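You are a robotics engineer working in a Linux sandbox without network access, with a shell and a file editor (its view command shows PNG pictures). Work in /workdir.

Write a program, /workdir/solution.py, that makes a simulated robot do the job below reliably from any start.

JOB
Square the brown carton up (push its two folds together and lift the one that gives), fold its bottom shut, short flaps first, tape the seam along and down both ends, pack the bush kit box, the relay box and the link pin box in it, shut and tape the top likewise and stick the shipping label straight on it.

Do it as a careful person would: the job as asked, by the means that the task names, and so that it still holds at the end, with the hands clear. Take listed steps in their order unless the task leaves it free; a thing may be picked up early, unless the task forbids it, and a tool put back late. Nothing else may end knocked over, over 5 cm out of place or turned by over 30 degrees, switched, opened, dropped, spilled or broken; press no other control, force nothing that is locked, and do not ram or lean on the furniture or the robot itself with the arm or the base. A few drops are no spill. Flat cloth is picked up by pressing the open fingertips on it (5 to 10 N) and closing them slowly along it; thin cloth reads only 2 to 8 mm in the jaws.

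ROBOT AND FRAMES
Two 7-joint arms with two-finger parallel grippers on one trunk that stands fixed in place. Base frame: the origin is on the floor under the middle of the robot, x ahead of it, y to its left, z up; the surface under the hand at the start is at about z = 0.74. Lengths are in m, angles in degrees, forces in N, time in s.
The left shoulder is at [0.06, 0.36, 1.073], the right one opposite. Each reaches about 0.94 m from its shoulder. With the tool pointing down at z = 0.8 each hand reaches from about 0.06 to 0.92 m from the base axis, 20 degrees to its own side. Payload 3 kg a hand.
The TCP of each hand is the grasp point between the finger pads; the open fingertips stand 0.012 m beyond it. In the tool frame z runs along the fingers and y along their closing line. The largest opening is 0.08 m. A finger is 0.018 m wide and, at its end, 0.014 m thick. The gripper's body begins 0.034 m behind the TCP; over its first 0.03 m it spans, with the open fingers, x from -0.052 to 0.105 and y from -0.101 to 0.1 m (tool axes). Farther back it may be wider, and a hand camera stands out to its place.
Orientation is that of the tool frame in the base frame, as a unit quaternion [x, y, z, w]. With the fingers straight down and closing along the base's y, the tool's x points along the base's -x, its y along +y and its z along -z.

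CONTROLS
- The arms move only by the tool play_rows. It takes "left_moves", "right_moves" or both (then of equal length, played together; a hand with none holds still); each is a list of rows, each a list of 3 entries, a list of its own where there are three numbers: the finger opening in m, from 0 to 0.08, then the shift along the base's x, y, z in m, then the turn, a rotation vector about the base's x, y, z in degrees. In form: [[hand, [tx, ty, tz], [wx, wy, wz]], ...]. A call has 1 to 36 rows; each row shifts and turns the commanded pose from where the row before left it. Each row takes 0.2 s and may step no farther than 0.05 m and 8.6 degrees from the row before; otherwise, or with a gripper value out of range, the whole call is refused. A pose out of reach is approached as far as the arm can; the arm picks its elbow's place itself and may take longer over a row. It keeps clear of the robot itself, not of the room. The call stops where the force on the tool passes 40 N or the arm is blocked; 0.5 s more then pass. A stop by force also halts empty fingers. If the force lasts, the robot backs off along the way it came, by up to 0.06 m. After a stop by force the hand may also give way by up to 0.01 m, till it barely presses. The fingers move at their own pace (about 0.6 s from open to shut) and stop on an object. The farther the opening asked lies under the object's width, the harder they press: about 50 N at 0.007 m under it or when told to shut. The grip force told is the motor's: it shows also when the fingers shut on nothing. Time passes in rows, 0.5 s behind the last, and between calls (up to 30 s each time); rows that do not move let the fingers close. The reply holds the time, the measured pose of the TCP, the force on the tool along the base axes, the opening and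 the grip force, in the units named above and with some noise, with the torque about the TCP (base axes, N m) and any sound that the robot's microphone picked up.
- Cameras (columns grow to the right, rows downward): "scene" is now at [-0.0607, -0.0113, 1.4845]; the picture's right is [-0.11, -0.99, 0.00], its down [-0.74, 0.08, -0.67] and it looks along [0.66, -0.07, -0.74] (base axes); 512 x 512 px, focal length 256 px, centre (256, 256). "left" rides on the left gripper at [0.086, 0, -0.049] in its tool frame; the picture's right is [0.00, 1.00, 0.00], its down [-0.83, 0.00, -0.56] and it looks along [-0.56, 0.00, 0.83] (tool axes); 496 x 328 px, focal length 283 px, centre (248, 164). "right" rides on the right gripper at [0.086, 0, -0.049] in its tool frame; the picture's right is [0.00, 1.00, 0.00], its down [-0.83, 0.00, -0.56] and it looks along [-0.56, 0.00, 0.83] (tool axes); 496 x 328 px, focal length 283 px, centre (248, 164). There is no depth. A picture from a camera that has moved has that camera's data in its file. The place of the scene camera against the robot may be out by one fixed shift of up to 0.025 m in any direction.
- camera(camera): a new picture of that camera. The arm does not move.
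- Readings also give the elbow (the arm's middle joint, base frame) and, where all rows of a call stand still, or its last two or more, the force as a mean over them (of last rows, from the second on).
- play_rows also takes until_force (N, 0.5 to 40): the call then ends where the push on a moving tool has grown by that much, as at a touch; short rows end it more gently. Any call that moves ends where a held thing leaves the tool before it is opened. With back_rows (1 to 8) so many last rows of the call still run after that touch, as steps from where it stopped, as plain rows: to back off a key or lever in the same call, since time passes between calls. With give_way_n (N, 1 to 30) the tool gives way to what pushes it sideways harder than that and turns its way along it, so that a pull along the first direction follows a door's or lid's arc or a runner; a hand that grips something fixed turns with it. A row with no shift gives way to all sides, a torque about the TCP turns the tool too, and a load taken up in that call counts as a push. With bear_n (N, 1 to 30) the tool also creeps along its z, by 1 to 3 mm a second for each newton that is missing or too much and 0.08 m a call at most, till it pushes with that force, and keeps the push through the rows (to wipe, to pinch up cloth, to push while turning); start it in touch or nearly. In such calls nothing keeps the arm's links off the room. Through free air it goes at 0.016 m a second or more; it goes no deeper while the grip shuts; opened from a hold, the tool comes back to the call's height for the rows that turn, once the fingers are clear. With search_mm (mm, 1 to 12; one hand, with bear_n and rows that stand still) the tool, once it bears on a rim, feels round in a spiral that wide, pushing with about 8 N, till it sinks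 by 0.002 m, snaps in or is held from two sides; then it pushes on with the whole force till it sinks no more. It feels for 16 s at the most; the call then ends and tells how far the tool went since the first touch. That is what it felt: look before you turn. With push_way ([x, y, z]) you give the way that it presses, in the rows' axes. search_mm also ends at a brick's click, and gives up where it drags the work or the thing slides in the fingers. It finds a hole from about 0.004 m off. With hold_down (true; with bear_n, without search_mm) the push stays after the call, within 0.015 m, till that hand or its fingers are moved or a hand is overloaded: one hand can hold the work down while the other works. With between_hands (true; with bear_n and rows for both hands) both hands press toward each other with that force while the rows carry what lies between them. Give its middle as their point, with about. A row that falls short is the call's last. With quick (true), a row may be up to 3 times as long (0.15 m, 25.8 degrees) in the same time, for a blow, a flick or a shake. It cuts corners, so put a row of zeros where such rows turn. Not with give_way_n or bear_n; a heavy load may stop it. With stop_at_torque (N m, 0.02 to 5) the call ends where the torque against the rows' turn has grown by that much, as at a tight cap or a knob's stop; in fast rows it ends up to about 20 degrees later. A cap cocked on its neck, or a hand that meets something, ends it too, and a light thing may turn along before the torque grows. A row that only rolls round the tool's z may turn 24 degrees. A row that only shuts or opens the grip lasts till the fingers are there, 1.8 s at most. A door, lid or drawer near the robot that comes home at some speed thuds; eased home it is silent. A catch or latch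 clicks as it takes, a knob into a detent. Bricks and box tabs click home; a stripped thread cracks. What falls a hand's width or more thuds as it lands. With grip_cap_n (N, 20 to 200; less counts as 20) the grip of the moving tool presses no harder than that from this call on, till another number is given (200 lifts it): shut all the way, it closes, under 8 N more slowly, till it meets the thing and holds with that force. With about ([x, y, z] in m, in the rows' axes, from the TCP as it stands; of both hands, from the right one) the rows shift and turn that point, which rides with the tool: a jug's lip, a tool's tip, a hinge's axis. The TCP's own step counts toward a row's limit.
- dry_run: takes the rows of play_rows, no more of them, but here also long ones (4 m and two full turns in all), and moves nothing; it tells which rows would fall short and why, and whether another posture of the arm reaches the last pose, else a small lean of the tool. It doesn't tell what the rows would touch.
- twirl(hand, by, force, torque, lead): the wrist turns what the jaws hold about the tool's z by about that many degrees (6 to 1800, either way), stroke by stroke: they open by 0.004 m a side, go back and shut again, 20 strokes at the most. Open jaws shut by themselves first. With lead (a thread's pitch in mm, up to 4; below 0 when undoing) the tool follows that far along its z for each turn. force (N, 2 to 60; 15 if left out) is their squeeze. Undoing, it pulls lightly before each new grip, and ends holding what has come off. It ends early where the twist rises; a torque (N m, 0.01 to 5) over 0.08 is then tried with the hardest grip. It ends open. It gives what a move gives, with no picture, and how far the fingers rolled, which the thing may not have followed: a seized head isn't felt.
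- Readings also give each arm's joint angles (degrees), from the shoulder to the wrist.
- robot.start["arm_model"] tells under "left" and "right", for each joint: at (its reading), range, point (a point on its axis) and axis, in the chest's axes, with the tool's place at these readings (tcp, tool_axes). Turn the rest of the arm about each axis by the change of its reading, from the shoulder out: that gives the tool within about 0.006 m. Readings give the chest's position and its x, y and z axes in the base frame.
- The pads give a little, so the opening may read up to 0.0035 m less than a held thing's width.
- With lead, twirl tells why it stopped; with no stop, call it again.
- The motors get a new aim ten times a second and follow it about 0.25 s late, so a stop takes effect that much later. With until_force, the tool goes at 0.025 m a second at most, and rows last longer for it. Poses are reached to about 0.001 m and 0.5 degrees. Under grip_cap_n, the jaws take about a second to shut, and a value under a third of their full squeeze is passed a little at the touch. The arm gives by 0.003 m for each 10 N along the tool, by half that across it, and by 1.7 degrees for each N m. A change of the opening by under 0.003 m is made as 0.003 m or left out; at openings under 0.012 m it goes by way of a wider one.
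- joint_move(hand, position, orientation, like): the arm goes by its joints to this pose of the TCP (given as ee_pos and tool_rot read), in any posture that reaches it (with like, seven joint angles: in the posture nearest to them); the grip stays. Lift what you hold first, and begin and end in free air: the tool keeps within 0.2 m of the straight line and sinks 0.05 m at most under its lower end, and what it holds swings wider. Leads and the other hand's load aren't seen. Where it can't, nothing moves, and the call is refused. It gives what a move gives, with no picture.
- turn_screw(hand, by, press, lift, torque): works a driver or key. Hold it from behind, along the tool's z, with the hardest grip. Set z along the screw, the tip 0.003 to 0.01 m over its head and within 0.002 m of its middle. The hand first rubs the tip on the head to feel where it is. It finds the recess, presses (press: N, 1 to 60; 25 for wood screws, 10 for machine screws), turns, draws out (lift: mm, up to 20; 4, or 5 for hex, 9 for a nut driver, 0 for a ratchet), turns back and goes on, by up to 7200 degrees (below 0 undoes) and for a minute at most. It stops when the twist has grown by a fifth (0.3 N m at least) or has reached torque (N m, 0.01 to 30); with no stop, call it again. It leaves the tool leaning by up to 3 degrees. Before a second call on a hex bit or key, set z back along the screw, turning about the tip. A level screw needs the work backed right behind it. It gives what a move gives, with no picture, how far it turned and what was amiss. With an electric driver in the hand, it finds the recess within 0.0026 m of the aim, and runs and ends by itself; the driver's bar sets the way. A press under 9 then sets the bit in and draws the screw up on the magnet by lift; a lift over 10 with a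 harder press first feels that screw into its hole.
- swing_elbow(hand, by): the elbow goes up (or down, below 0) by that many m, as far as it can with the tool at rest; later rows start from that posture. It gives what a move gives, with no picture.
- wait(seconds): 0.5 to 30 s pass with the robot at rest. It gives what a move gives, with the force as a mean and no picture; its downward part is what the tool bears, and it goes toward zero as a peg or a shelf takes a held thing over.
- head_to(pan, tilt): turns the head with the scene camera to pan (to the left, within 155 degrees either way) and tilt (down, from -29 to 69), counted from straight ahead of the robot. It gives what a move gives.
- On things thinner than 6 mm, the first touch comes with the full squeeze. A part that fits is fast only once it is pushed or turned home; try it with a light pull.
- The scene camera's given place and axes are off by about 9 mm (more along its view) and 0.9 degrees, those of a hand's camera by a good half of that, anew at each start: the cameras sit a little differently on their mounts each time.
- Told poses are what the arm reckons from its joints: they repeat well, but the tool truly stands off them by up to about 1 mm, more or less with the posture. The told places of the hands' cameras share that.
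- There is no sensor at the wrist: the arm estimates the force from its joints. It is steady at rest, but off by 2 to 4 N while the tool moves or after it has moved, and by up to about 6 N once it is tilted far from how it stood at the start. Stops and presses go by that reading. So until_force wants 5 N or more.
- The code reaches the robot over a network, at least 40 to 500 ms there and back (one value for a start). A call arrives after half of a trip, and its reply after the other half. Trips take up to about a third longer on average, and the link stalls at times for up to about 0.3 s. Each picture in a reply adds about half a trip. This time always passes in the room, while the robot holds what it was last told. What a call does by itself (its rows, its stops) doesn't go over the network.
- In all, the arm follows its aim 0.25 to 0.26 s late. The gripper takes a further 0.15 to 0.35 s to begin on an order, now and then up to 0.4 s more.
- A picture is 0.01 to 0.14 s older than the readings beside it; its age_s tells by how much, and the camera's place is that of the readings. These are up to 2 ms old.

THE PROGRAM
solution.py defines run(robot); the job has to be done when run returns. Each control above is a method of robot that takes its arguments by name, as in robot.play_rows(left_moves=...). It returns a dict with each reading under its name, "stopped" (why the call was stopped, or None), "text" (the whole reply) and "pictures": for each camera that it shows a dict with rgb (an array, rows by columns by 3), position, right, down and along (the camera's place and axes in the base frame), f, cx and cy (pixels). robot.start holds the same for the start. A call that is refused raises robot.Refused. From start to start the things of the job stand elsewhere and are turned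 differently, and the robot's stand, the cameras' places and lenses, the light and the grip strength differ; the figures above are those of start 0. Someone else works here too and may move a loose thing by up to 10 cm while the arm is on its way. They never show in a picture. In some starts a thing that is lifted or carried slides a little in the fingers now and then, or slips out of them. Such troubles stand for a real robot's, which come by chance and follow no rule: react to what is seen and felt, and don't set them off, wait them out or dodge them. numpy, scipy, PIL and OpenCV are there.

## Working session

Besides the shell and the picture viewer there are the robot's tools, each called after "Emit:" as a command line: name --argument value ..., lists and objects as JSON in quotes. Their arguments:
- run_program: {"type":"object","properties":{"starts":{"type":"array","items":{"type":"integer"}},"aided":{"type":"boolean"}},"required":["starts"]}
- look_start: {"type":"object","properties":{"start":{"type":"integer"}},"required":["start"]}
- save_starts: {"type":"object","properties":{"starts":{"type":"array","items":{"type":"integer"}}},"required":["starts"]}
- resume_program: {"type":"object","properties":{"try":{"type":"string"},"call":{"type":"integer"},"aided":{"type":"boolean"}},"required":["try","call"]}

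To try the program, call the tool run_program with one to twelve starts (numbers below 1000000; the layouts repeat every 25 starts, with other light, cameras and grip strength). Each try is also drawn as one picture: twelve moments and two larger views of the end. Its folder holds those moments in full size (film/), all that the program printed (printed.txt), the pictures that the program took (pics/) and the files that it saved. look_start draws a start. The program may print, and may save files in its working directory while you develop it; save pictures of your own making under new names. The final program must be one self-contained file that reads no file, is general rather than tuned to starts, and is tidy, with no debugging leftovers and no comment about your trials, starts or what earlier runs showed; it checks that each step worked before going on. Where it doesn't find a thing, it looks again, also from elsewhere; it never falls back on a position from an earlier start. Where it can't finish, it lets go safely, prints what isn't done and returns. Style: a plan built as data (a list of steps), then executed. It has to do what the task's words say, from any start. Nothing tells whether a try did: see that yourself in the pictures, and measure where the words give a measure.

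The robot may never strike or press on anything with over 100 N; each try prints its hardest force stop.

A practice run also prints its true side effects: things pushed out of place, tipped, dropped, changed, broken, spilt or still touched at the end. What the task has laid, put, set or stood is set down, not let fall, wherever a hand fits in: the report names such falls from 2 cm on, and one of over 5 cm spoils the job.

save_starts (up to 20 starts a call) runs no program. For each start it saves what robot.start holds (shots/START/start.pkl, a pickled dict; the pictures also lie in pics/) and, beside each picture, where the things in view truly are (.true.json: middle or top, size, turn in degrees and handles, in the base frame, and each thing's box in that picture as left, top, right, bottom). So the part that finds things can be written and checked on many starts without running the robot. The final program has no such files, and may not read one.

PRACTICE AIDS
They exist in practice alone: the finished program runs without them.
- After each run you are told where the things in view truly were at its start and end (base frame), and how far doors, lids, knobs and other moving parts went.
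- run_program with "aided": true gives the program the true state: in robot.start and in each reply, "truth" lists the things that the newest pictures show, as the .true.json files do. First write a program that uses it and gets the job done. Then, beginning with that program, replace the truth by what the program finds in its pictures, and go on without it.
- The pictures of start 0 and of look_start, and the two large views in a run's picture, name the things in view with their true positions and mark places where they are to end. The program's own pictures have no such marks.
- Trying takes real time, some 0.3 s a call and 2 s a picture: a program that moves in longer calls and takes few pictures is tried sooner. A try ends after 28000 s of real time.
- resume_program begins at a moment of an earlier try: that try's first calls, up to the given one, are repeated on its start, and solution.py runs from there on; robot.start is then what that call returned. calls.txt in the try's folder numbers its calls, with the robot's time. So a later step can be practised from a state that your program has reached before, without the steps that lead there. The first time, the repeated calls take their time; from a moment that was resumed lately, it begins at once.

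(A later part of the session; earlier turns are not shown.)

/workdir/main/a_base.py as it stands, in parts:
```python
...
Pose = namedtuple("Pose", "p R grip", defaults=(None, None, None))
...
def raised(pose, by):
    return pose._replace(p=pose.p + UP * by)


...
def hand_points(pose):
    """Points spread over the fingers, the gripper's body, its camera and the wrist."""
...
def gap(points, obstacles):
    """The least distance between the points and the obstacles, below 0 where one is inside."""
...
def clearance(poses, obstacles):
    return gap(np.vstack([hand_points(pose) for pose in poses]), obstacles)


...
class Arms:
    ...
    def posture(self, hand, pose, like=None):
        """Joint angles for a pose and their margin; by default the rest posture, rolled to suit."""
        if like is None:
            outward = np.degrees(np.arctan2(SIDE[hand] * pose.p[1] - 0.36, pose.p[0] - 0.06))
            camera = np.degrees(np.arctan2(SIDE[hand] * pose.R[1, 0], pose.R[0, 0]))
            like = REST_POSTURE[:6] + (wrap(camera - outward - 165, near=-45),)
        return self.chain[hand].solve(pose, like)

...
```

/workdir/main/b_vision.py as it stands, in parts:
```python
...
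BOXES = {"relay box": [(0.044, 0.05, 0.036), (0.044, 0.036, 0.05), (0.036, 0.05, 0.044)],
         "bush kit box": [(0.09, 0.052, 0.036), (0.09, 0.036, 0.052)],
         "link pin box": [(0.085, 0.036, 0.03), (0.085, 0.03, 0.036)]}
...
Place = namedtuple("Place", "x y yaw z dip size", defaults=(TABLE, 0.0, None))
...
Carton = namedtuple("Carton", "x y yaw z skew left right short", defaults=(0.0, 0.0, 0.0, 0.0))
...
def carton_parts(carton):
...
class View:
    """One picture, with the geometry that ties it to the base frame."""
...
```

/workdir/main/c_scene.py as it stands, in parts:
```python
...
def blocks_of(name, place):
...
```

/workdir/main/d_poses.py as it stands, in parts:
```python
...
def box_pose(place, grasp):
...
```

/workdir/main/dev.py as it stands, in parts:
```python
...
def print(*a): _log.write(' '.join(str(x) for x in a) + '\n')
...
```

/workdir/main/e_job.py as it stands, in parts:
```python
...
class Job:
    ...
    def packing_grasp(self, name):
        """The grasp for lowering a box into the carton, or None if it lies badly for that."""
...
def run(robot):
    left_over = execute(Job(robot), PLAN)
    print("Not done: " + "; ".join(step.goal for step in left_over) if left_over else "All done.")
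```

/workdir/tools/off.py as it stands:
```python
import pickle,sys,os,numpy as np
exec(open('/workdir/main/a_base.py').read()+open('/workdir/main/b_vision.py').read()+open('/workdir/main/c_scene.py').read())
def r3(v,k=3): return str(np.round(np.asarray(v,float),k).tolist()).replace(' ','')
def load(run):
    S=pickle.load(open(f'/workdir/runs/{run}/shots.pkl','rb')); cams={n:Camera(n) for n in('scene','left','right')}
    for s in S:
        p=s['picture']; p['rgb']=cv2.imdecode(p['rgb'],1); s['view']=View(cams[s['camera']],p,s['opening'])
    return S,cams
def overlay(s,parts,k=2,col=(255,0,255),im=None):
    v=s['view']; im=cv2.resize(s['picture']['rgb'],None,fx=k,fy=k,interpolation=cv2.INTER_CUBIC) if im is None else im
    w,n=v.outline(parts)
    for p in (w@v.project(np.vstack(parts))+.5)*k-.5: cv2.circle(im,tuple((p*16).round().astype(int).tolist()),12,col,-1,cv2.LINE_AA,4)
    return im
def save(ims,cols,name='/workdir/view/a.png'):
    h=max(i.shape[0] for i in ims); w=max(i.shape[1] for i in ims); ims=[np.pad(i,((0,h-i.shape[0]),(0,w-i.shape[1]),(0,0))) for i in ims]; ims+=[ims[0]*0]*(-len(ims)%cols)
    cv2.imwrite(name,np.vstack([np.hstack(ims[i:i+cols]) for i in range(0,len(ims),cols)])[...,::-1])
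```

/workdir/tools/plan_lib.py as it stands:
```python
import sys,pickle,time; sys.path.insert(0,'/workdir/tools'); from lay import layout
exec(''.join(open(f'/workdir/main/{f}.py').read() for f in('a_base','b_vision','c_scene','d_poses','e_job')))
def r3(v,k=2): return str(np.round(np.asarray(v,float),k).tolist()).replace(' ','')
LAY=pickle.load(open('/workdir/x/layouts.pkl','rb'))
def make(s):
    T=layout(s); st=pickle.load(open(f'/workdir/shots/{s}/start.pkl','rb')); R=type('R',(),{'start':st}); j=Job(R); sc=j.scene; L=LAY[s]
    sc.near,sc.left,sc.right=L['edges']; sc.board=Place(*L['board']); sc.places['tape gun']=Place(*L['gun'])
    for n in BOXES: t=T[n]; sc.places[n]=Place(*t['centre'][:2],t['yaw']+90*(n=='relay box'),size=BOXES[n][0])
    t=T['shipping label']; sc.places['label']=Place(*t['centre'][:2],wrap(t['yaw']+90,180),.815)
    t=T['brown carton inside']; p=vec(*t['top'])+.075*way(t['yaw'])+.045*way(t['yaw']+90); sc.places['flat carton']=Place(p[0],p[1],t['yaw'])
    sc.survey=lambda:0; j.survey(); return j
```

View /workdir/runs/089_start23/film.png

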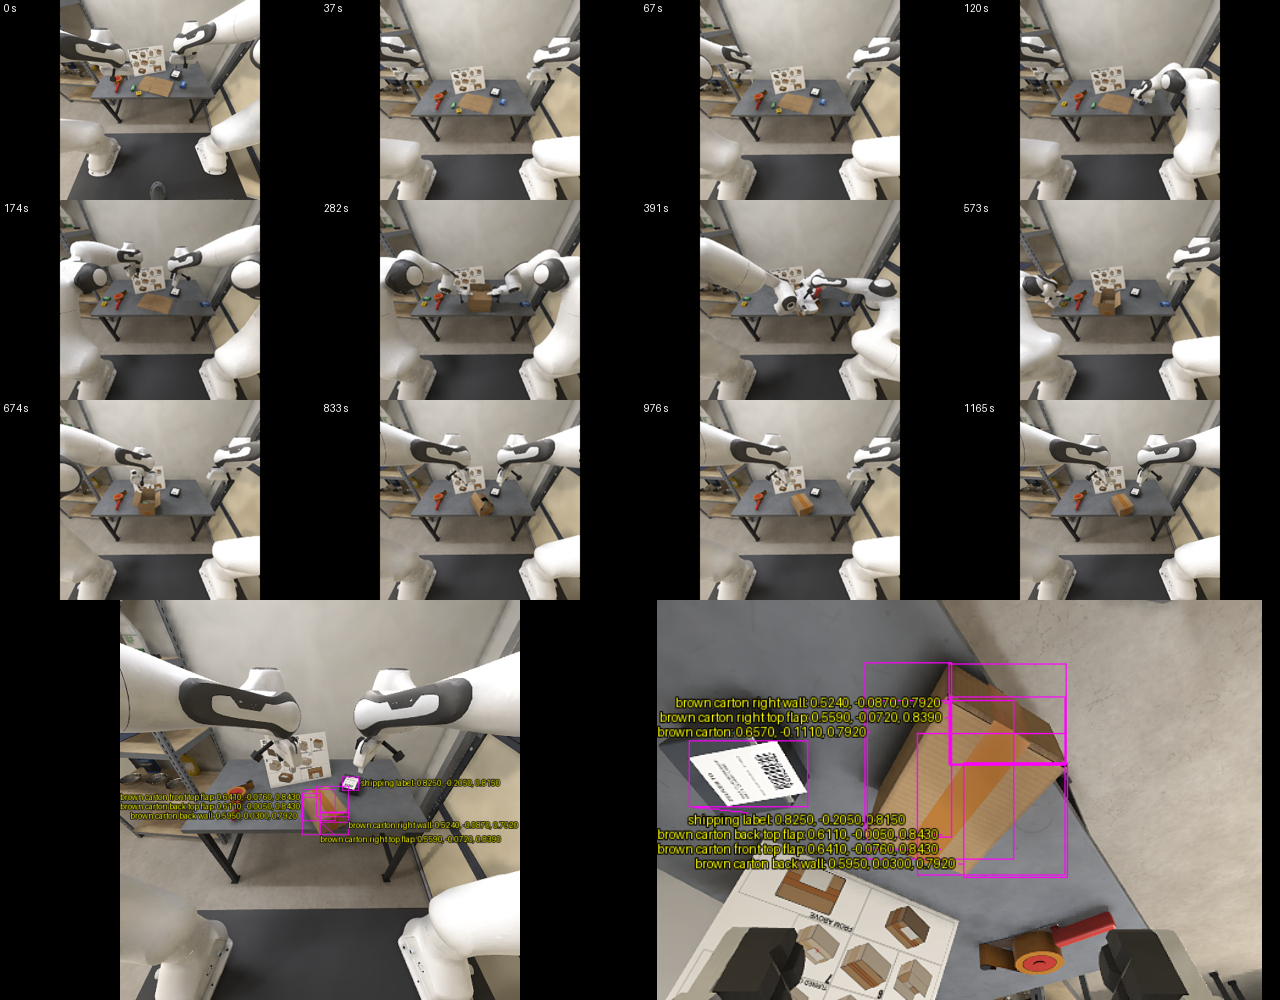

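```bash
cd /workdir && grep -A16 '^\[15\]' runs/089_start8/log.txt | cut -c1-130 | head -24; sed -n '/^\[1\]/,/^\[2\]/p' runs/089_start21/log.txt | cut -c1-130; cat > x/v1.py <<'E'
exec(open('/workdir/tools/off.py').read())
S,_=load('089_start8'); A=[s for s in S if 283<s['n']<345 and s['camera']=='right']
print([(s['n'],s['truth'].get('bush kit box',{}).get('centre'),s['truth'].get('bush kit box',{}).get('size')) for s in A])
S2,_=load('089_start21'); B=[s for s in S2 if 50<s['n']<80 and s['camera']=='right']
print([s['n'] for s in B])
save([s['picture']['rgb'] for s in A[:2]+[a for a in A if 305<a['n']][:2]+B[:2]],3)
E
python x/v1.py; grep -n -B1 -A6 '^BOXES' main/b_vision.py
```

```text
[15] pack the bush kit box #283 t528 real 509
   fit bush kit box [0.67,-0.484] 72.1 q0.71 err -0.4 -0.5 1.1
   fit bush kit box [0.668,-0.482] 64.8 q0.33 err -1.9 0.9 -6.2
   held bush kit box [-0.0,0.1,-3.7] [0.0,0.6] q0.92
   #292 heard thud
   #292 STOP stopped in row 8 (right hand): the held thing left the tool; the commanded pose is now the [0,0,-1] [0,1,1]
   TROUBLE #292 stopped in row 8 (right hand): the held thing left the tool; the commanded pose is now the measured one @ pack:179
Could not pack the bush kit box: stopped in row 8 (right hand): the held thing left the tool; the commanded pose is now the measur
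   fit carton [0.6235,-0.0365] 2.6 z0.844 [2,-46,-47,3] q0.78 | true [0.625,-0.036,0.748] 2 b:90,90,89,89 t:-46,-46,-1,0 w90
[15] pack the bush kit box #303 t558 real 527
   fit bush kit box [0.669,-0.408] 74.3 q0.76 err 0.1 -0.6 1.3
   fit bush kit box [0.668,-0.406] 66.1 q0.28 err -1.3 1.0 -6.9
   TROUBLE #317 the fingers met something @ pack:1790,pick_up:1304
Could not pack the bush kit box: the fingers met something
   fit carton [0.6235,-0.0355] 2.8 z0.844 [2,-46,-48,3] q0.78 | true [0.625,-0.036,0.748] 2 b:90,90,89,89 t:-46,-46,-1,0 w90
[15] pack the bush kit box #327 t591 real 546
   fit bush kit box [0.669,-0.407] 74.0 q0.79 err 0.3 -0.4 1.0
   fit bush kit box [0.668,-0.406] 65.8 q0.26 err -1.1 1.2 -7.2
   TROUBLE #333 the fingers met something @ pack:1790,pick_up:1304
Could not pack the bush kit box: the fingers met something
   fit carton [0.6235,-0.0354] 2.8 z0.844 [2,-46,-48,3] q0.78 | true [0.625,-0.036,0.748] 2 b:90,90,89,89 t:-46,-46,-1,0 w90
[15] pack the bush kit box #343 t616 real 561
   fit bush kit box [0.669,-0.407] 74.0 q0.80 err 0.2 -0.5 1.0
   fit bush kit box [0.668,-0.406] 65.8 q0.27 err -1.2 1.2 -7.2
[1] move the boxes out of the way #42 t67 real 48
   fit relay box [0.641,0.15] -8.4 q1.00 err 0.6 -0.4 -0.4
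   down 0 mm [2,0,4]
   TROUBLE #77 the bush kit box cannot be made out @ clear_boxes:1453,set_aside:1432
Could not move the boxes out of the way: the bush kit box cannot be made out
[1] move the boxes out of the way #81 t138 real 102
   TROUBLE #103 the bush kit box cannot be made out @ clear_boxes:1453,set_aside:1432
Could not move the boxes out of the way: the bush kit box cannot be made out
[1] move the boxes out of the way #107 t178 real 130
   fit bush kit box [0.657,-0.36] -88.4 q0.82 err -1.3 -0.9 -0.4
   down -0 mm [1,1,0]
   fit link pin box [0.781,0.117] 12.6 q1.00 err 1.2 -0.9 -0.4
   TROUBLE #126 the link pin box is not in the fingers @ clear_boxes:1453,set_aside:1437
Could not move the boxes out of the way: the link pin box is not in the fingers
[1] move the boxes out of the way #131 t232 real 174
   fit link pin box [0.847,0.134] 13.1 q0.99 err 1.2 -1.1 -0.9
   down 0 mm [2,0,2]
[2] make room round the flat carton #144 t262 real 202
[(287, [0.67, -0.483, 0.758], [0.09, 0.052, 0.036]), (291, [0.67, -0.483, 0.758], [0.09, 0.052, 0.036]), (303, [0.669, -0.407, 0.758], [0.09, 0.052, 0.036]), (307, [0.669, -0.407, 0.758], [0.09, 0.052, 0.036]), (310, [0.669, -0.407, 0.758], [0.09, 0.052, 0.036]), (315, [0.669, -0.407, 0.758], [0.09, 0.052, 0.036]), (327, [0.669, -0.407, 0.758], [0.09, 0.052, 0.036]), (331, [0.669, -0.407, 0.758], [0.09, 0.052, 0.036]), (343, [0.669, -0.407, 0.758], [0.09, 0.052, 0.036])]
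[59, 65, 71, 77]
21-# The ways in which each box can lie, upright first: its length, its width and its height.
22:BOXES = {"relay box": [(0.044, 0.05, 0.036), (0.044, 0.036, 0.05), (0.036, 0.05, 0.044)],
23-         "bush kit box": [(0.09, 0.052, 0.036), (0.09, 0.036, 0.052)],
24-         "link pin box": [(0.085, 0.036, 0.03), (0.085, 0.03, 0.036)]}
25-
26-# Where a rigid thing is: the middle of its foot, its heading, how far its nose dips and, for a
27-# box, its size as it lies.
28-Place = namedtuple("Place", "x y yaw z dip size", defaults=(TABLE, 0.0, None))
```

View /workdir/view/a.png

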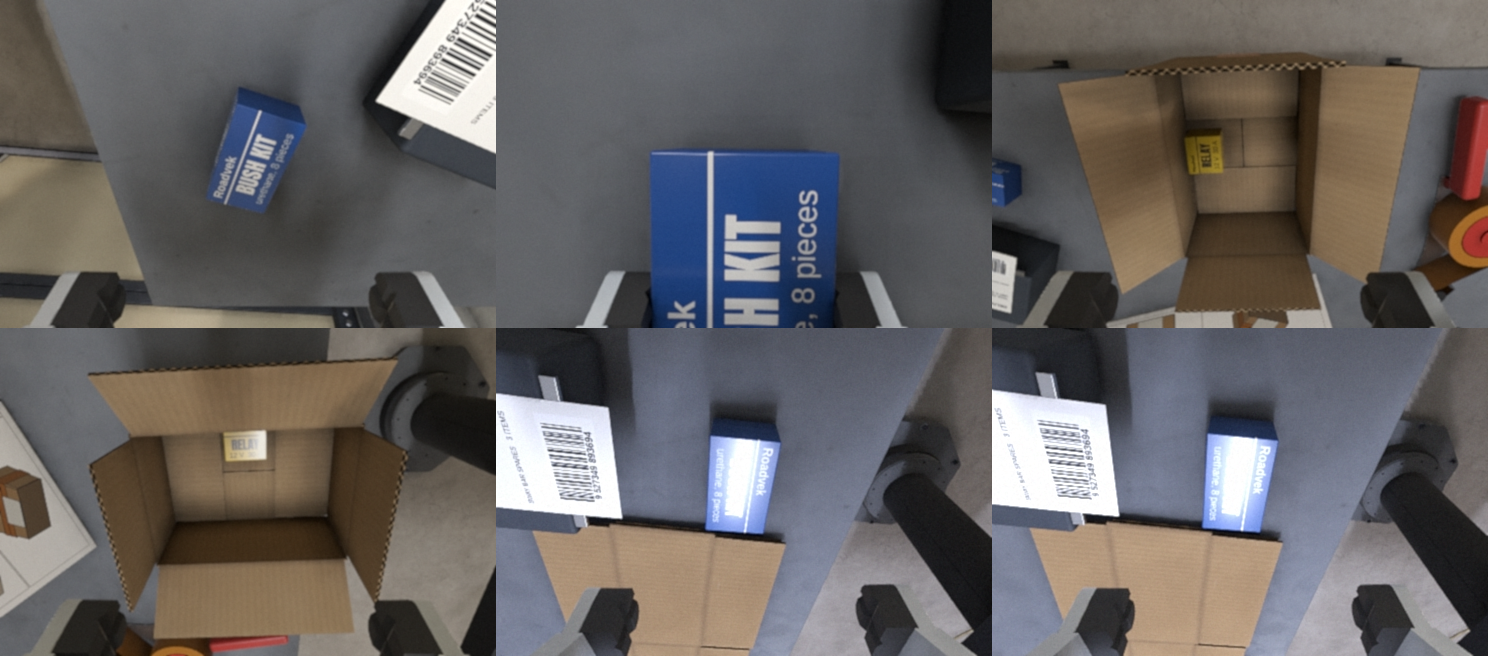

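```bash
cd /workdir && sed -n 1,20p main/b_vision.py; sed -n 29,150p main/b_vision.py; sed -n '314,318p;347,350p' runs/089_start8/calls.txt | cut -c1-220; ls runs/089_start8
```

```text
# ---------------------------------------------------------------------------------------------
# The things of the job, as convex parts whose outline can be matched with a picture
# ---------------------------------------------------------------------------------------------

# Shares of red, green and blue, with the light balanced so that the table is grey.
GREY = np.full(3, 1 / 3)
COLOURS = {"grey": GREY, "beige": vec(0.379, 0.334, 0.287), "brown": vec(0.41, 0.335, 0.255),
           "orange": vec(0.5, 0.32, 0.18), "red": vec(0.58, 0.22, 0.2),
           "yellow": vec(0.47, 0.39, 0.14), "green": vec(0.26, 0.42, 0.32),
           "blue": vec(0.23, 0.3, 0.47)}

CARD = 0.0035
HALF_LENGTH, HALF_WIDTH = 0.11375, 0.0785
FLAP = 0.075
FEEDER_HEIGHT = 0.075
HALF_LABEL = (0.057, 0.038)
LABEL_PINCH = 0.025


# The squared-up carton: its middle, the heading of its seam, the height of the long flaps'
# hinges, its shear, and how far each upper flap is folded in from upright.
Carton = namedtuple("Carton", "x y yaw z skew left right short", defaults=(0.0, 0.0, 0.0, 0.0))

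# parts(place) lists convex parts; the thing looks the same after a turn by `period`. A camera
# aims `height` over its foot from `distance`. Its blocks are (x, y, half x, half y, height).
Thing = namedtuple("Thing", "colour parts period foot height distance blocks")


def middle(place, height=0.0):
    return vec(place.x, place.y, place.z + height)


def orientation(place):
    return turn(UP, place.yaw) @ turn(LEFT, place.dip)


def centre_of(box):
    return middle(box) + orientation(box)[:, 2] * box.size[2] / 2


def relative(pose, place):
    """A hand's pose in the frame of a thing."""
    return Pose((pose.p - middle(place)) @ orientation(place), orientation(place).T @ pose.R)


def absolute(hold, place):
    """The hand's pose that brings a thing, held like this, to a place."""
    return Pose(middle(place) + orientation(place) @ hold.p, orientation(place) @ hold.R)


def slipped(hold, before, after):
    """The new hold on a thing that first seemed to be at one place and now at another."""
    return absolute(relative(hold, after), before)


def rigid(*parts):
    return lambda place: [middle(place) + part @ orientation(place).T for part in parts]


def flat_panels():
    """The upper faces of the flat carton's four walls and of their flaps."""
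    panels = []
    for first, last, reach in (((-0.185, 0.0033), (0.035, 0.0033), 0.1268),
                               ((0.035, 0.0033), (0.185, 0.0085), 0.1252),
                               ((-0.035, 0.0098), (0.185, 0.0098), 0.1268),
                               ((-0.185, 0.0046), (-0.035, 0.0098), 0.1252)):
        for more, half in ((0.0015, 0.0505), (-0.0025, reach)):
            panels.append(np.array([(x + end * more, y, z) for y in (-half, half)
                                    for end, (x, z) in ((-1, first), (1, last))]))
    return panels


def box_parts(place):
    length, width, height = place.size
    corners = block((-length / 2, length / 2), (-width / 2, width / 2), (0.002, height - 0.0013))
    return rigid(corners)(place)


def carton_parts(carton):
    along = way(carton.yaw)
    across = way(carton.yaw + 90 - carton.skew)
    hinges = [middle(carton) + along * HALF_LENGTH * a + across * HALF_WIDTH * b
              for a in (-1, 1) for b in (-1, 1)]
    parts = [np.array(hinges + [corner - UP * (carton.z - TABLE) for corner in hinges])]
    for outward, reach, span, drop, angle in (
            (across, HALF_WIDTH, along * (HALF_LENGTH - CARD), 0.0, carton.left),
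            (-across, HALF_WIDTH, along * (HALF_LENGTH - CARD), 0.0, carton.right),
            (along, HALF_LENGTH, across * (HALF_WIDTH - CARD), CARD, carton.short),
            (-along, HALF_LENGTH, across * (HALF_WIDTH - CARD), CARD, carton.short)):
        hinge = middle(carton, -drop) + outward * (reach - CARD / 2)
        length = (UP * cos(angle) - outward * sin(angle)) * FLAP
        face = (UP * sin(angle) + outward * cos(angle)) * CARD / 2
        parts.append(hinge + block((-1, 1), (0, 1), (-1, 1)) @ np.array([span, length, face]))
    return parts


def hanging_label():
    """The label as it hangs from the fingers, counted from where their tips pinch it."""
    first, strips = -AHEAD * LABEL_PINCH, []
    for droop in (0, 10, 15):
        last = first + vec(cos(droop), 0, -sin(droop)) * HALF_LABEL[0] * 2 / 3
        strips.append(np.array([end + LEFT * HALF_LABEL[1] * side
                                for end in (first, last) for side in (-1, 1)]))
        first = last
    return strips


GUN_HANDLE = block((-0.1503, -0.0229), (-0.027, -0.006), (0.015, 0.0416))
GUN_HUB = np.array([vec(0.0363, 0.0099, 0.0533) + way(k) * 0.036 for k in range(0, 360, 15)])
GUN_GRIP = vec(-0.06, -0.0165, 0.032)
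GUN_ROLLER = vec(0.141, -0.048, 0.029)

THINGS = {
    "flat carton": Thing("brown", rigid(*flat_panels()), 180, TABLE, 0.01, 0.5,
                         [(0, 0, 0.188, 0.127, 0.013)]),
    "carton": Thing("brown", carton_parts, 180, None, -0.04, 0.46, []),
    "tape gun": Thing("red", rigid(GUN_HANDLE, GUN_HUB), 360, TABLE, 0.045, 0.32,
                      [(-0.087, -0.0165, 0.066, 0.012, 0.044), (0.036, 0.008, 0.055, 0.055, 0.058),
                       (0.11, -0.035, 0.044, 0.028, 0.058)]),
    "label": Thing("white", rigid(block((-0.057, 0.057), (-0.038, 0.038), (0,))), 180,
                   TABLE + FEEDER_HEIGHT, 0.0, 0.24,
                   [(0.027, 0, 0.06, 0.059, FEEDER_HEIGHT), (0, 0, *HALF_LABEL, FEEDER_HEIGHT)]),
    "held label": Thing("white", rigid(*hanging_label()), 180, None, 0.0, 0.33, []),
    "relay box": Thing("yellow", box_parts, 180, TABLE, 0.02, 0.24, []),
    "bush kit box": Thing("blue", box_parts, 180, TABLE, 0.02, 0.24, []),
    "link pin box": Thing("green", box_parts, 180, TABLE, 0.02, 0.24, []),
}


# ---------------------------------------------------------------------------------------------
# Vision
# ---------------------------------------------------------------------------------------------

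class Camera:
    """What is learnt about one camera: how it really sits, and how it sees the table's grey."""

    def __init__(self, name):
        self.name = name
        self.mount = np.zeros(6)
        self.doubt = np.repeat((0.018, 0.014) if name == "scene" else (0.005, 0.008), 3)
314 573.3 s play_rows
315 573.4 s camera
316 575.3 s play_rows
317 578.2 s play_rows
318 579.1 s play_rows
347 623.0 s camera
348 625.6 s play_rows
349 628.4 s play_rows
350 630.2 s play_rows
calls.txt
film
film.png
log.txt
pics
printed.txt
shots.pkl
solution.py
state0.pkl
state1.pkl
state10.pkl
state11.pkl
state12.pkl
state13.pkl
state14.pkl
state15.pkl
state15r.pkl
state15rr.pkl
state15rrr.pkl
state15rrrr.pkl
state15rrrrr.pkl
state2.pkl
state3.pkl
state4.pkl
state5.pkl
state6.pkl
state7.pkl
state8.pkl
state9.pkl
```

```bash
cd /workdir && cat > x/c8.py <<'E'
exec(open('/workdir/tools/plan_lib.py').read())
def restore(run,k):
    s=int(run.split('start')[1])%25; j=make(s); st=pickle.load(open(f'/workdir/runs/{run}/state{k}.pkl','rb')); sc=j.scene
    vars(j).update(st['job']); vars(sc).update(st['scene']); sc.board=Place(*st['board']); sc.places={k:Place(*v) for k,v in st['places'].items()}; sc.carton=st['carton'] and Carton(*st['carton'])
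    j.arms.aim={h:Pose(*p) for h,p in st['aim'].items()}
    return j
E
cat > x/c8b.py <<'E'
exec(open('/workdir/x/c8.py').read())
j=restore('089_start8','15r'); sc=j.scene; print({k:r3(v[:3],3) for k,v in sc.places.items()},r3(sc.carton))
n='bush kit box'; sc.places[n]=pl=Place(.669,-.408,74.3,size=BOXES[n][0]); g=j.packing_grasp(n); p=box_pose(pl,g)
for up in (0,.02,.04,.055):
    print(up,{k:round(clearance([raised(p,up)],blocks_of(k,v)),3) for k,v in {**sc.places,'carton':sc.carton}.items() if k!=n})
P=hand_points(p); print(r3(P[np.argsort([gap(q[None],blocks_of('label',sc.places['label'])) for q in P])[:3]],3))
print(r3(P[np.argsort([gap(q[None],blocks_of('carton',sc.carton)) for q in P])[:3]],3))
print(j.arms.posture('right',p))
j=restore('089_start21','19'); sc=j.scene; print({k:r3(v[:3],3) for k,v in sc.places.items()},r3(sc.carton))
E
python x/c8b.py; sed -n '/^\[18\]/,/^\[20\]/p' runs/089_start21/log.txt | cut -c1-150
```

```text
{'label': '[0.801,-0.402,-22.334]', 'link pin box': '[0.74,0.48,-90.0]', 'tape gun': '[0.708,0.284,10.063]'} [0.62,-0.04,2.58,0.84,1.63,-46.38,-47.03,2.94]
0 {'label': np.float64(0.005), 'link pin box': np.float64(0.776), 'tape gun': np.float64(0.571), 'carton': np.float64(0.163)}
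0.02 {'label': np.float64(0.012), 'link pin box': np.float64(0.779), 'tape gun': np.float64(0.573), 'carton': np.float64(0.163)}
0.04 {'label': np.float64(0.014), 'link pin box': np.float64(0.782), 'tape gun': np.float64(0.577), 'carton': np.float64(0.163)}
0.055 {'label': np.float64(0.016), 'link pin box': np.float64(0.785), 'tape gun': np.float64(0.58), 'carton': np.float64(0.163)}
[[0.764,-0.455,0.806],[0.77,-0.432,0.82],[0.75,-0.426,0.82]]
[[0.666,-0.331,0.865],[0.689,-0.337,0.865],[0.712,-0.344,0.865]]
(array([-16.91957152,  39.15105797,   8.05223101, 110.65951658,
        44.83755469,  36.50463149,  56.89319727]), np.float64(59.84894203378723))
{'label': '[0.793,-0.39,-0.624]', 'tape gun': '[0.75,0.267,9.765]'} [0.66,-0.0,89.75,0.84,0.78,10.96,-7.1,1.77]
[18] turn the carton's ends to the hands #410 t784 real 692
   fit carton [0.659,-0.0009] 89.8 z0.844 [1,11,-7,2] q0.82 | true [0.659,-0.002,0.748] -90 b:90,90,89,89 t:-8,-13,-1,0 w91
[19] fold the short top flaps #425 t809 real 713
   #429 STOP stopped in row 12 (left hand): the force on the tool passed its limit at 56 N (the reading [0,4,8] [-2,-2,0]
   TROUBLE #429 stopped in row 12 (left hand): the force on the tool passed its limit at 56 N (the readings are from after the stop); the commanded po
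Could not fold the short top flaps: stopped in row 12 (left hand): the force on the tool passed its limit at 56 N (the readings are from after the sto
   fit carton [0.6614,0.0001] 90.4 z0.844 [1,49,-7,28] q0.70 | true [0.661,-0.001,0.748] -89 b:90,90,89,89 t:-8,-13,20,27 w91
[18] turn the carton's ends to the hands #442 t837 real 733
[19] fold the short top flaps #442 t837 real 733
   #446 STOP stopped in row 12 (left hand): the force on the tool passed its limit at 56 N (the reading [0,2,9] [-2,-3,2]
   TROUBLE #446 stopped in row 12 (left hand): the force on the tool passed its limit at 56 N (the readings are from after the stop); the commanded po
Could not fold the short top flaps: stopped in row 12 (left hand): the force on the tool passed its limit at 56 N (the readings are from after the sto
   fit carton [0.6637,0.0003] 91.0 z0.844 [1,56,-7,29] q0.69 | true [0.664,-0.001,0.748] -88 b:90,90,89,89 t:-8,-13,21,28 w91
[18] turn the carton's ends to the hands #459 t864 real 751
[19] fold the short top flaps #459 t864 real 751
   fit carton [0.6709,-0.0005] 91.2 z0.844 [1,36,-7,96] q0.77 | true [0.67,-0.001,0.748] -88 b:90,90,89,89 t:-9,34,86,83 w91
[20] turn the carton for taping #477 t916 real 800
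```

```bash
cd /workdir && sed -n 151,440p main/b_vision.py; cat > x/v1.py <<'E'
exec(open('/workdir/tools/off.py').read())
S,c=load('089_start21'); st=pickle.load(open('/workdir/runs/089_start21/state19.pkl','rb'))
for k,(m,t) in st['cams'].items(): c[k].mount=m
A=[s for s in S if 418<s['n']<443]; print([s['n'] for s in A]); print(S[5]['truth'].get('label feeder'))
C=Carton(*st['carton']); ims=[]
for s in A:
    p=s['picture']; s['view']=View(c[s['camera']],p,s['opening']); ims.append(overlay(s,carton_parts(C if s['n']<430 else Carton(.6614,.0001,90.4,.8435,1,49,-7,28)),1.5))
save(ims,2)
E
python x/v1.py
```

```text
        self.table = None


class View:
    """One picture, with the geometry that ties it to the base frame."""

    def __init__(self, camera, picture, opening=None):
        self.camera = camera
        self.position = np.array(picture["position"], float)
        self.axes = np.column_stack([picture[key] for key in ("right", "down", "along")])
        self.focal = picture["f"]
        self.centre = vec(picture["cx"], picture["cy"]) - 0.5
        rgb = cv2.GaussianBlur(np.asarray(picture["rgb"], np.float32), (0, 0), 0.7)
        self.size = rgb.shape[:2]
        self.free = np.ones(self.size, bool) if opening is None else ~self.fingers(opening)
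        if camera.table is None:
            camera.table = self.table_colour(rgb)
        self.rgb = rgb / camera.table
        self.chroma = (self.rgb + 0.04) / (self.rgb.sum(2, keepdims=True) + 0.12)

    def fingers(self, opening):
        """The pixels that the camera's own hand may cover."""
        lean = turn(LEFT, -CAMERA_LEAN) @ axes(LEFT, UP)
        covered = np.zeros(self.size, np.uint8)
        for side in (-1, 1):
            finger = np.vstack([
                block((-0.014, 0.014), (opening / 2 - 0.005, opening / 2 + 0.02), (0.017,)),
                block((-0.017, 0.017), (opening / 2 - 0.005, opening / 2 + 0.04), (-0.034,))])
            local = (finger * vec(1, side, 1) - CAMERA_AT) @ lean
            pixels = self.centre + self.focal * local[:, :2] / local[:, 2:]
            cv2.fillConvexPoly(covered, cv2.convexHull(pixels.round().astype(np.int32)), 1)
        return cv2.dilate(covered, np.ones((15, 15), np.uint8)) > 0

    def table_colour(self, rgb):
        """The commonest colour on the table top, apart from the warm ones."""
        spots = block(np.arange(0.58, 0.93, 0.015), np.arange(-0.5, 0.5, 0.015), (TABLE,))
        samples = self.sample(rgb, spots)[self.shows(self.project(spots))]
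        samples = samples[samples[:, 2] > 0.87 * samples[:, 0]]
        require(len(samples) > 30, f"the {self.camera.name} camera does not show the table")
        tints = np.log(samples + 5)
        tints -= 0.8 * tints.mean(1, keepdims=True)
        alike = np.linalg.norm(tints[:, None] - tints, axis=2) < 0.07
        return np.median(samples[alike[alike.sum(1).argmax()]], axis=0)

    def project(self, points, mount=None):
        mount = self.camera.mount if mount is None else mount
        local = (points - self.position) @ self.axes - mount[:3]
        local = local + np.cross(local, mount[3:])
        return self.centre + self.focal * local[:, :2] / np.maximum(local[:, 2:], 0.02)

    def ground(self, pixel, height):
        """The point at this height that a pixel shows."""
        mount = self.camera.mount
        local = np.r_[(pixel - self.centre) / self.focal, 1]
        ray = self.axes @ (local - np.cross(local, mount[3:]))
        origin = self.position + self.axes @ mount[:3]
        return origin + ray * (height - origin[2]) / min(ray[2], -0.05)

    def shows(self, pixels, border=3):
        """Which pixels lie in the picture and clear of the fingers."""
        columns, rows = pixels.round().astype(int).T
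        inside = ((columns >= border) & (columns < self.size[1] - border)
                  & (rows >= border) & (rows < self.size[0] - border))
        return inside & self.free[rows * inside, columns * inside]

    def sample(self, image, points):
        columns, rows = self.project(points).round().astype(int).T
        return image[np.clip(rows, 0, self.size[0] - 1), np.clip(columns, 0, self.size[1] - 1)]

    def mask(self, *colours):
        """The pixels that are closer to one of these colours than to any other."""
        if colours == ("white",):
            return (self.rgb.min(2) > 1.35) & self.free
        distances = [np.linalg.norm(self.chroma - value, axis=2) for value in COLOURS.values()]
        wanted = [list(COLOURS).index(colour) for colour in colours]
        return np.isin(np.argmin(distances, axis=0), wanted) & self.free

    def likeness(self, colour):
        """A picture that is about 1 on this colour and 0 round it, and the same times brightness."""
        if colour == "white":
            return np.float32(np.dstack([self.rgb[..., 2] / 1.6] * 2))
        if colour == "red":
            hue = np.clip((self.chroma[..., 0] - self.chroma[..., 1]) / 0.33, 0, 1.2)
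        else:
            line = COLOURS[colour] - GREY
            along = (self.chroma - GREY) @ line / (line @ line)
            aside = np.linalg.norm(self.chroma - GREY - along[..., None] * line, axis=2)
            penalty = np.maximum(aside / np.linalg.norm(line) - 0.45, 0)
            hue = np.clip(np.clip(along, 0, 1.2) - 2 * penalty, 0, None)
        return np.float32(np.dstack([hue, hue * self.rgb.mean(2)]))

    def cover(self, parts):
        """The pixels that the parts would cover."""
        covered = np.zeros(self.size, np.uint8)
        for part in parts:
            corners = np.clip(self.project(part) * 16, -1e5, 1e5).round().astype(np.int32)
            cv2.fillConvexPoly(covered, cv2.convexHull(corners), 1, shift=4)
        return covered > 0

    def outline(self, parts):
        """Visible points of the parts' joint outline: weights on their corners, and normals."""
        pixels = self.project(np.vstack(parts))
        weights, normals, first = [], [], 0
        for part in parts:
            own = pixels[first:first + len(part)]
            hull = first + cv2.convexHull(np.float32(own), returnPoints=False)[:, 0]
            for a, b in zip(hull, np.roll(hull, -1)):
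                edge = pixels[b] - pixels[a]
                length = np.linalg.norm(edge)
                count = int(min(length / 3 + 0.5, 120))
                for share in (np.arange(count) + 0.5) / max(count, 1):
                    weights.append(np.zeros(len(pixels)))
                    weights[-1][[a, b]] = 1 - share, share
                    normals.append(vec(edge[1], -edge[0]) / length)
            first += len(part)
        weights, normals = np.reshape(weights, (-1, len(pixels))), np.reshape(normals, (-1, 2))
        points = weights @ pixels
        keep = self.shows(points, 5)
        columns, rows = ((points + 2.5 * normals) * keep[:, None]).round().astype(int).T
        keep &= ~self.cover(parts)[rows, columns]
        return weights[keep], normals[keep]


def edge_offsets(likeness, points, normals, reach):
    """How far out along each normal the colour ends, and whether it clearly does."""
    steps = np.arange(-reach - 2, reach + 2.01, 0.5)
    lines = points[:, None] + normals[:, None] * steps[:, None]
    beside = normals[:, None, ::-1] * (1, -1)
    samples = sum(cv2.remap(likeness, np.float32(lines + beside * shift), None, cv2.INTER_LINEAR,
                            borderMode=cv2.BORDER_REPLICATE) for shift in (-1, 0, 1)) / 3
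    hue, amount = samples[..., 0], samples[..., 1]
    drop = hue[:, :-8] - hue[:, 8:]
    slope = np.maximum(amount[:, 3:-5] - amount[:, 5:-3], 0)
    steps = steps[4:-4]
    best = np.argmax(drop * np.exp(-0.5 * (steps / reach) ** 2), axis=1)
    near = slope ** 2 * (abs(steps - steps[best, None]) <= 2)
    return near @ steps / (near.sum(1) + 1e-9), drop[np.arange(len(best)), best] > 0.25


def fit(views, thing, guess, doubt, calibrate=False, reaches=(18, 12, 8, 5, 4, 3, 3)):
    """Move the thing's model until its outline lies on the colour edges in all the views.

    `doubt` gives the spread of each free entry of the guess. With `calibrate` the cameras'
    mounts are fitted too. Gives the result and the share of the outline that was matched.
    """
    cameras = list(dict.fromkeys(view.camera for view in views)) if calibrate else []
    spread = np.concatenate([list(doubt.values())] + [camera.doubt for camera in cameras])
    prior = np.concatenate([[getattr(guess, key) for key in doubt], np.zeros(6 * len(cameras))])
    values = np.concatenate([prior[:len(doubt)]] + [camera.mount for camera in cameras])
    likenesses = [view.likeness(thing.colour) for view in views]

    def unpack(values):
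        mounts = dict(zip(cameras, values[len(doubt):].reshape(-1, 6)))
        return guess._replace(**dict(zip(doubt, values))), mounts

    def corners(values):
        place, mounts = unpack(values)
        points = np.vstack(thing.parts(place))
        return [view.project(points, mounts.get(view.camera)) for view in views]

    share = 0.0
    for reach in reaches:
        parts, now = thing.parts(unpack(values)[0]), corners(values)
        nudged = [corners(values + 0.01 * nudge) for nudge in np.diag(spread)]
        slopes, misses, total = [], [], 0
        for index, view in enumerate(views):
            weights, normals = view.outline(parts)
            if len(weights):
                offsets, clear = edge_offsets(likenesses[index], weights @ now[index], normals,
                                              reach)
                moves = [(weights @ (moved[index] - now[index]) * normals).sum(1) * 100
                         for moved in nudged]
                slopes.append(np.transpose(moves)[clear])
                misses.append(offsets[clear])
                total += len(weights)
        if total < 20:
            return guess, 0.0
        slopes, misses, change = np.vstack(slopes), np.concatenate(misses), np.zeros(len(values))
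        for scale in (reach, reach / 2, reach / 4):
            trust = 0.2 / (1 + ((misses - slopes @ change) / scale) ** 2)
            change = np.linalg.solve(slopes.T * trust @ slopes + np.eye(len(values)),
                                     slopes.T * trust @ misses + (prior - values) / spread)
        values = values + change * spread
        share = np.sum(abs(misses - slopes @ change) < 1.5) / total
        for camera, mount in unpack(values)[1].items():
            camera.mount = mount
    return unpack(values)[0], share


def centroid(mask):
    moments = cv2.moments(np.uint8(mask), True)
    return vec(moments["m10"], moments["m01"]) / max(moments["m00"], 1)


def blobs(mask, join):
    """The patches of a mask, largest first; pieces less than `join` pixels apart count as one."""
    mask = np.uint8(cv2.blur(np.float32(mask), (3, 3)) > 0.4)
    size = 2 * int(join / 2) + 1
    labels = cv2.connectedComponents(cv2.dilate(mask, np.ones((size, size), np.uint8)))[1] * mask
    areas = np.bincount(labels.ravel())[1:]
    return [labels == index + 1 for index in np.argsort(-areas)[:20] if areas[index] >= 15]


def filled(blob):
    """A patch with its print and other gaps filled in."""
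    hull = cv2.convexHull(cv2.findNonZero(np.uint8(blob)))
    return cv2.fillConvexPoly(np.zeros(blob.shape, np.uint8), hull, 1) > 0


def sketch(view, name, guess, allowed):
    """Roughly where the thing is, from the patch of its colour that its shape covers best.

    Only places that `allowed(x, y)` accepts count. Gives None where no patch fits.
    """
    thing = THINGS[name]
    height = guess.z + thing.height
    scale = view.focal / np.linalg.norm(view.ground(view.centre, height) - view.position)
    best, best_overlap = None, 0.5
    for blob in blobs(view.mask(thing.colour), scale * (0.06 if name == "tape gun" else 0.008)):
        blob = blob if name == "tape gun" else filled(blob) & view.free
        spot = view.ground(centroid(blob), height)
        if not allowed(*spot[:2]):
            continue
        place = guess._replace(x=spot[0], y=spot[1])
        for yaw in np.arange(0, thing.period, 10.0):
            place = place._replace(yaw=yaw)
            for _ in range(2):
                cover = view.cover(thing.parts(place)) & view.free
                shift = (spot - view.ground(centroid(cover), height)) * cover.any()
                place = place._replace(x=place.x + shift[0], y=place.y + shift[1])
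            cover = view.cover(thing.parts(place)) & view.free
            overlap = np.sum(cover & blob) / np.sum(cover | blob)
            if overlap > best_overlap:
                best, best_overlap = place, overlap
            if overlap < 0.15 and thing.period == 180:
                break
    return best


def placings(views, carton):
    """The two places round about where the carton's corners fall best on its colour."""
    corners = np.vstack(carton_parts(carton._replace(x=0, y=0, yaw=0)))
    corners += 0.1 * (corners.mean(0) - corners)
    masks = [cv2.blur(np.float32(view.mask("brown", "orange")), (7, 7)) for view in views]
    offsets = np.arange(-0.165, 0.17, 0.015)
    spots = block(carton.x + offsets, carton.y + offsets, (0,))
    found = []
    for yaw in carton.yaw + np.arange(-90, 90, 10):
        points = np.vstack(spots[:, None] + corners @ turn(UP, yaw).T)
        hits = sum(view.sample(mask, points) for view, mask in zip(views, masks))
        scores = hits.reshape(len(spots), -1).mean(1)
        x, y, _ = spots[scores.argmax()]
        found.append((scores.max(), carton._replace(x=x, y=y, yaw=yaw)))
    return [place for _, place in sorted(found)[-2:]]


def table_edges(view):
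    """The table's near edge (x) and its left and right edges (y), from the head camera."""
    xs, ys = np.arange(0.4, 1.1, 0.005), np.arange(-0.9, 0.9, 0.005)
    spots = block(xs, ys, (TABLE,))
    shade = view.sample(view.rgb.mean(2), spots).reshape(len(ys), len(xs))
    tint = view.sample(np.linalg.norm(view.chroma - GREY, axis=2), spots).reshape(shade.shape)
    step = np.median((shade[:, 4:] - shade[:, :-4])[abs(ys) < 0.5], axis=0)
    near = xs[2 + np.argmax(step * (xs[2:-2] < 0.66))]
    unlike = np.maximum(abs(np.log(shade + 0.01)) / 0.35, tint / 0.03) > 1
    off_table = unlike[:, (xs > near + 0.02) & (xs < near + 0.5)].mean(1)
    edges = []
    for side in (1, -1):
        outward, flags = ys[::side] * side, off_table[::side]
        jump = [flags[i:i + 8].mean() - flags[i - 12:i].mean() if 0.45 < y < 0.85 else -1
                for i, y in enumerate(outward)]
        edges.append(side * outward[np.argmax(jump)])
    return near, edges[0], edges[1]


def board_foot(view):
    """Where the leaflet's board meets the table; it faces against the place's heading."""
    xs, ys = np.arange(0.82, 1.25, 0.005), np.arange(-0.55, 0.55, 0.005)
    white = view.sample(view.rgb.min(2), block(xs, ys, (TABLE,))).reshape(len(ys), len(xs)) > 1.25
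    patches = [patch for patch in blobs(white, 3) if patch.any(1).sum() > 45]
    if not patches:
        return None
    rows = patches[0].any(1)
    front = np.column_stack([xs[patches[0][rows].argmax(1)], ys[rows], TABLE + 0 * ys[rows]])
    on_line = max((abs((front - point) @ way(yaw)) < 0.008
                   for point in front[::4] for yaw in range(-30, 31, 2)), key=np.sum)
    x, y, _ = front[on_line].T
    slope, offset = np.polyfit(y, x, 1)
    centre = (y[0] + y[-1]) / 2
    return Place(offset + slope * centre, centre, -np.degrees(np.arctan(slope)))
[422, 425, 439, 442]
{'name': 'label feeder', 'centre': [0.821, -0.39, 0.777], 'size': [0.12, 0.118, 0.075], 'yaw': -90.0, 'tilt': 0, 'foot_top_z': [0.74, 0.815]}
```

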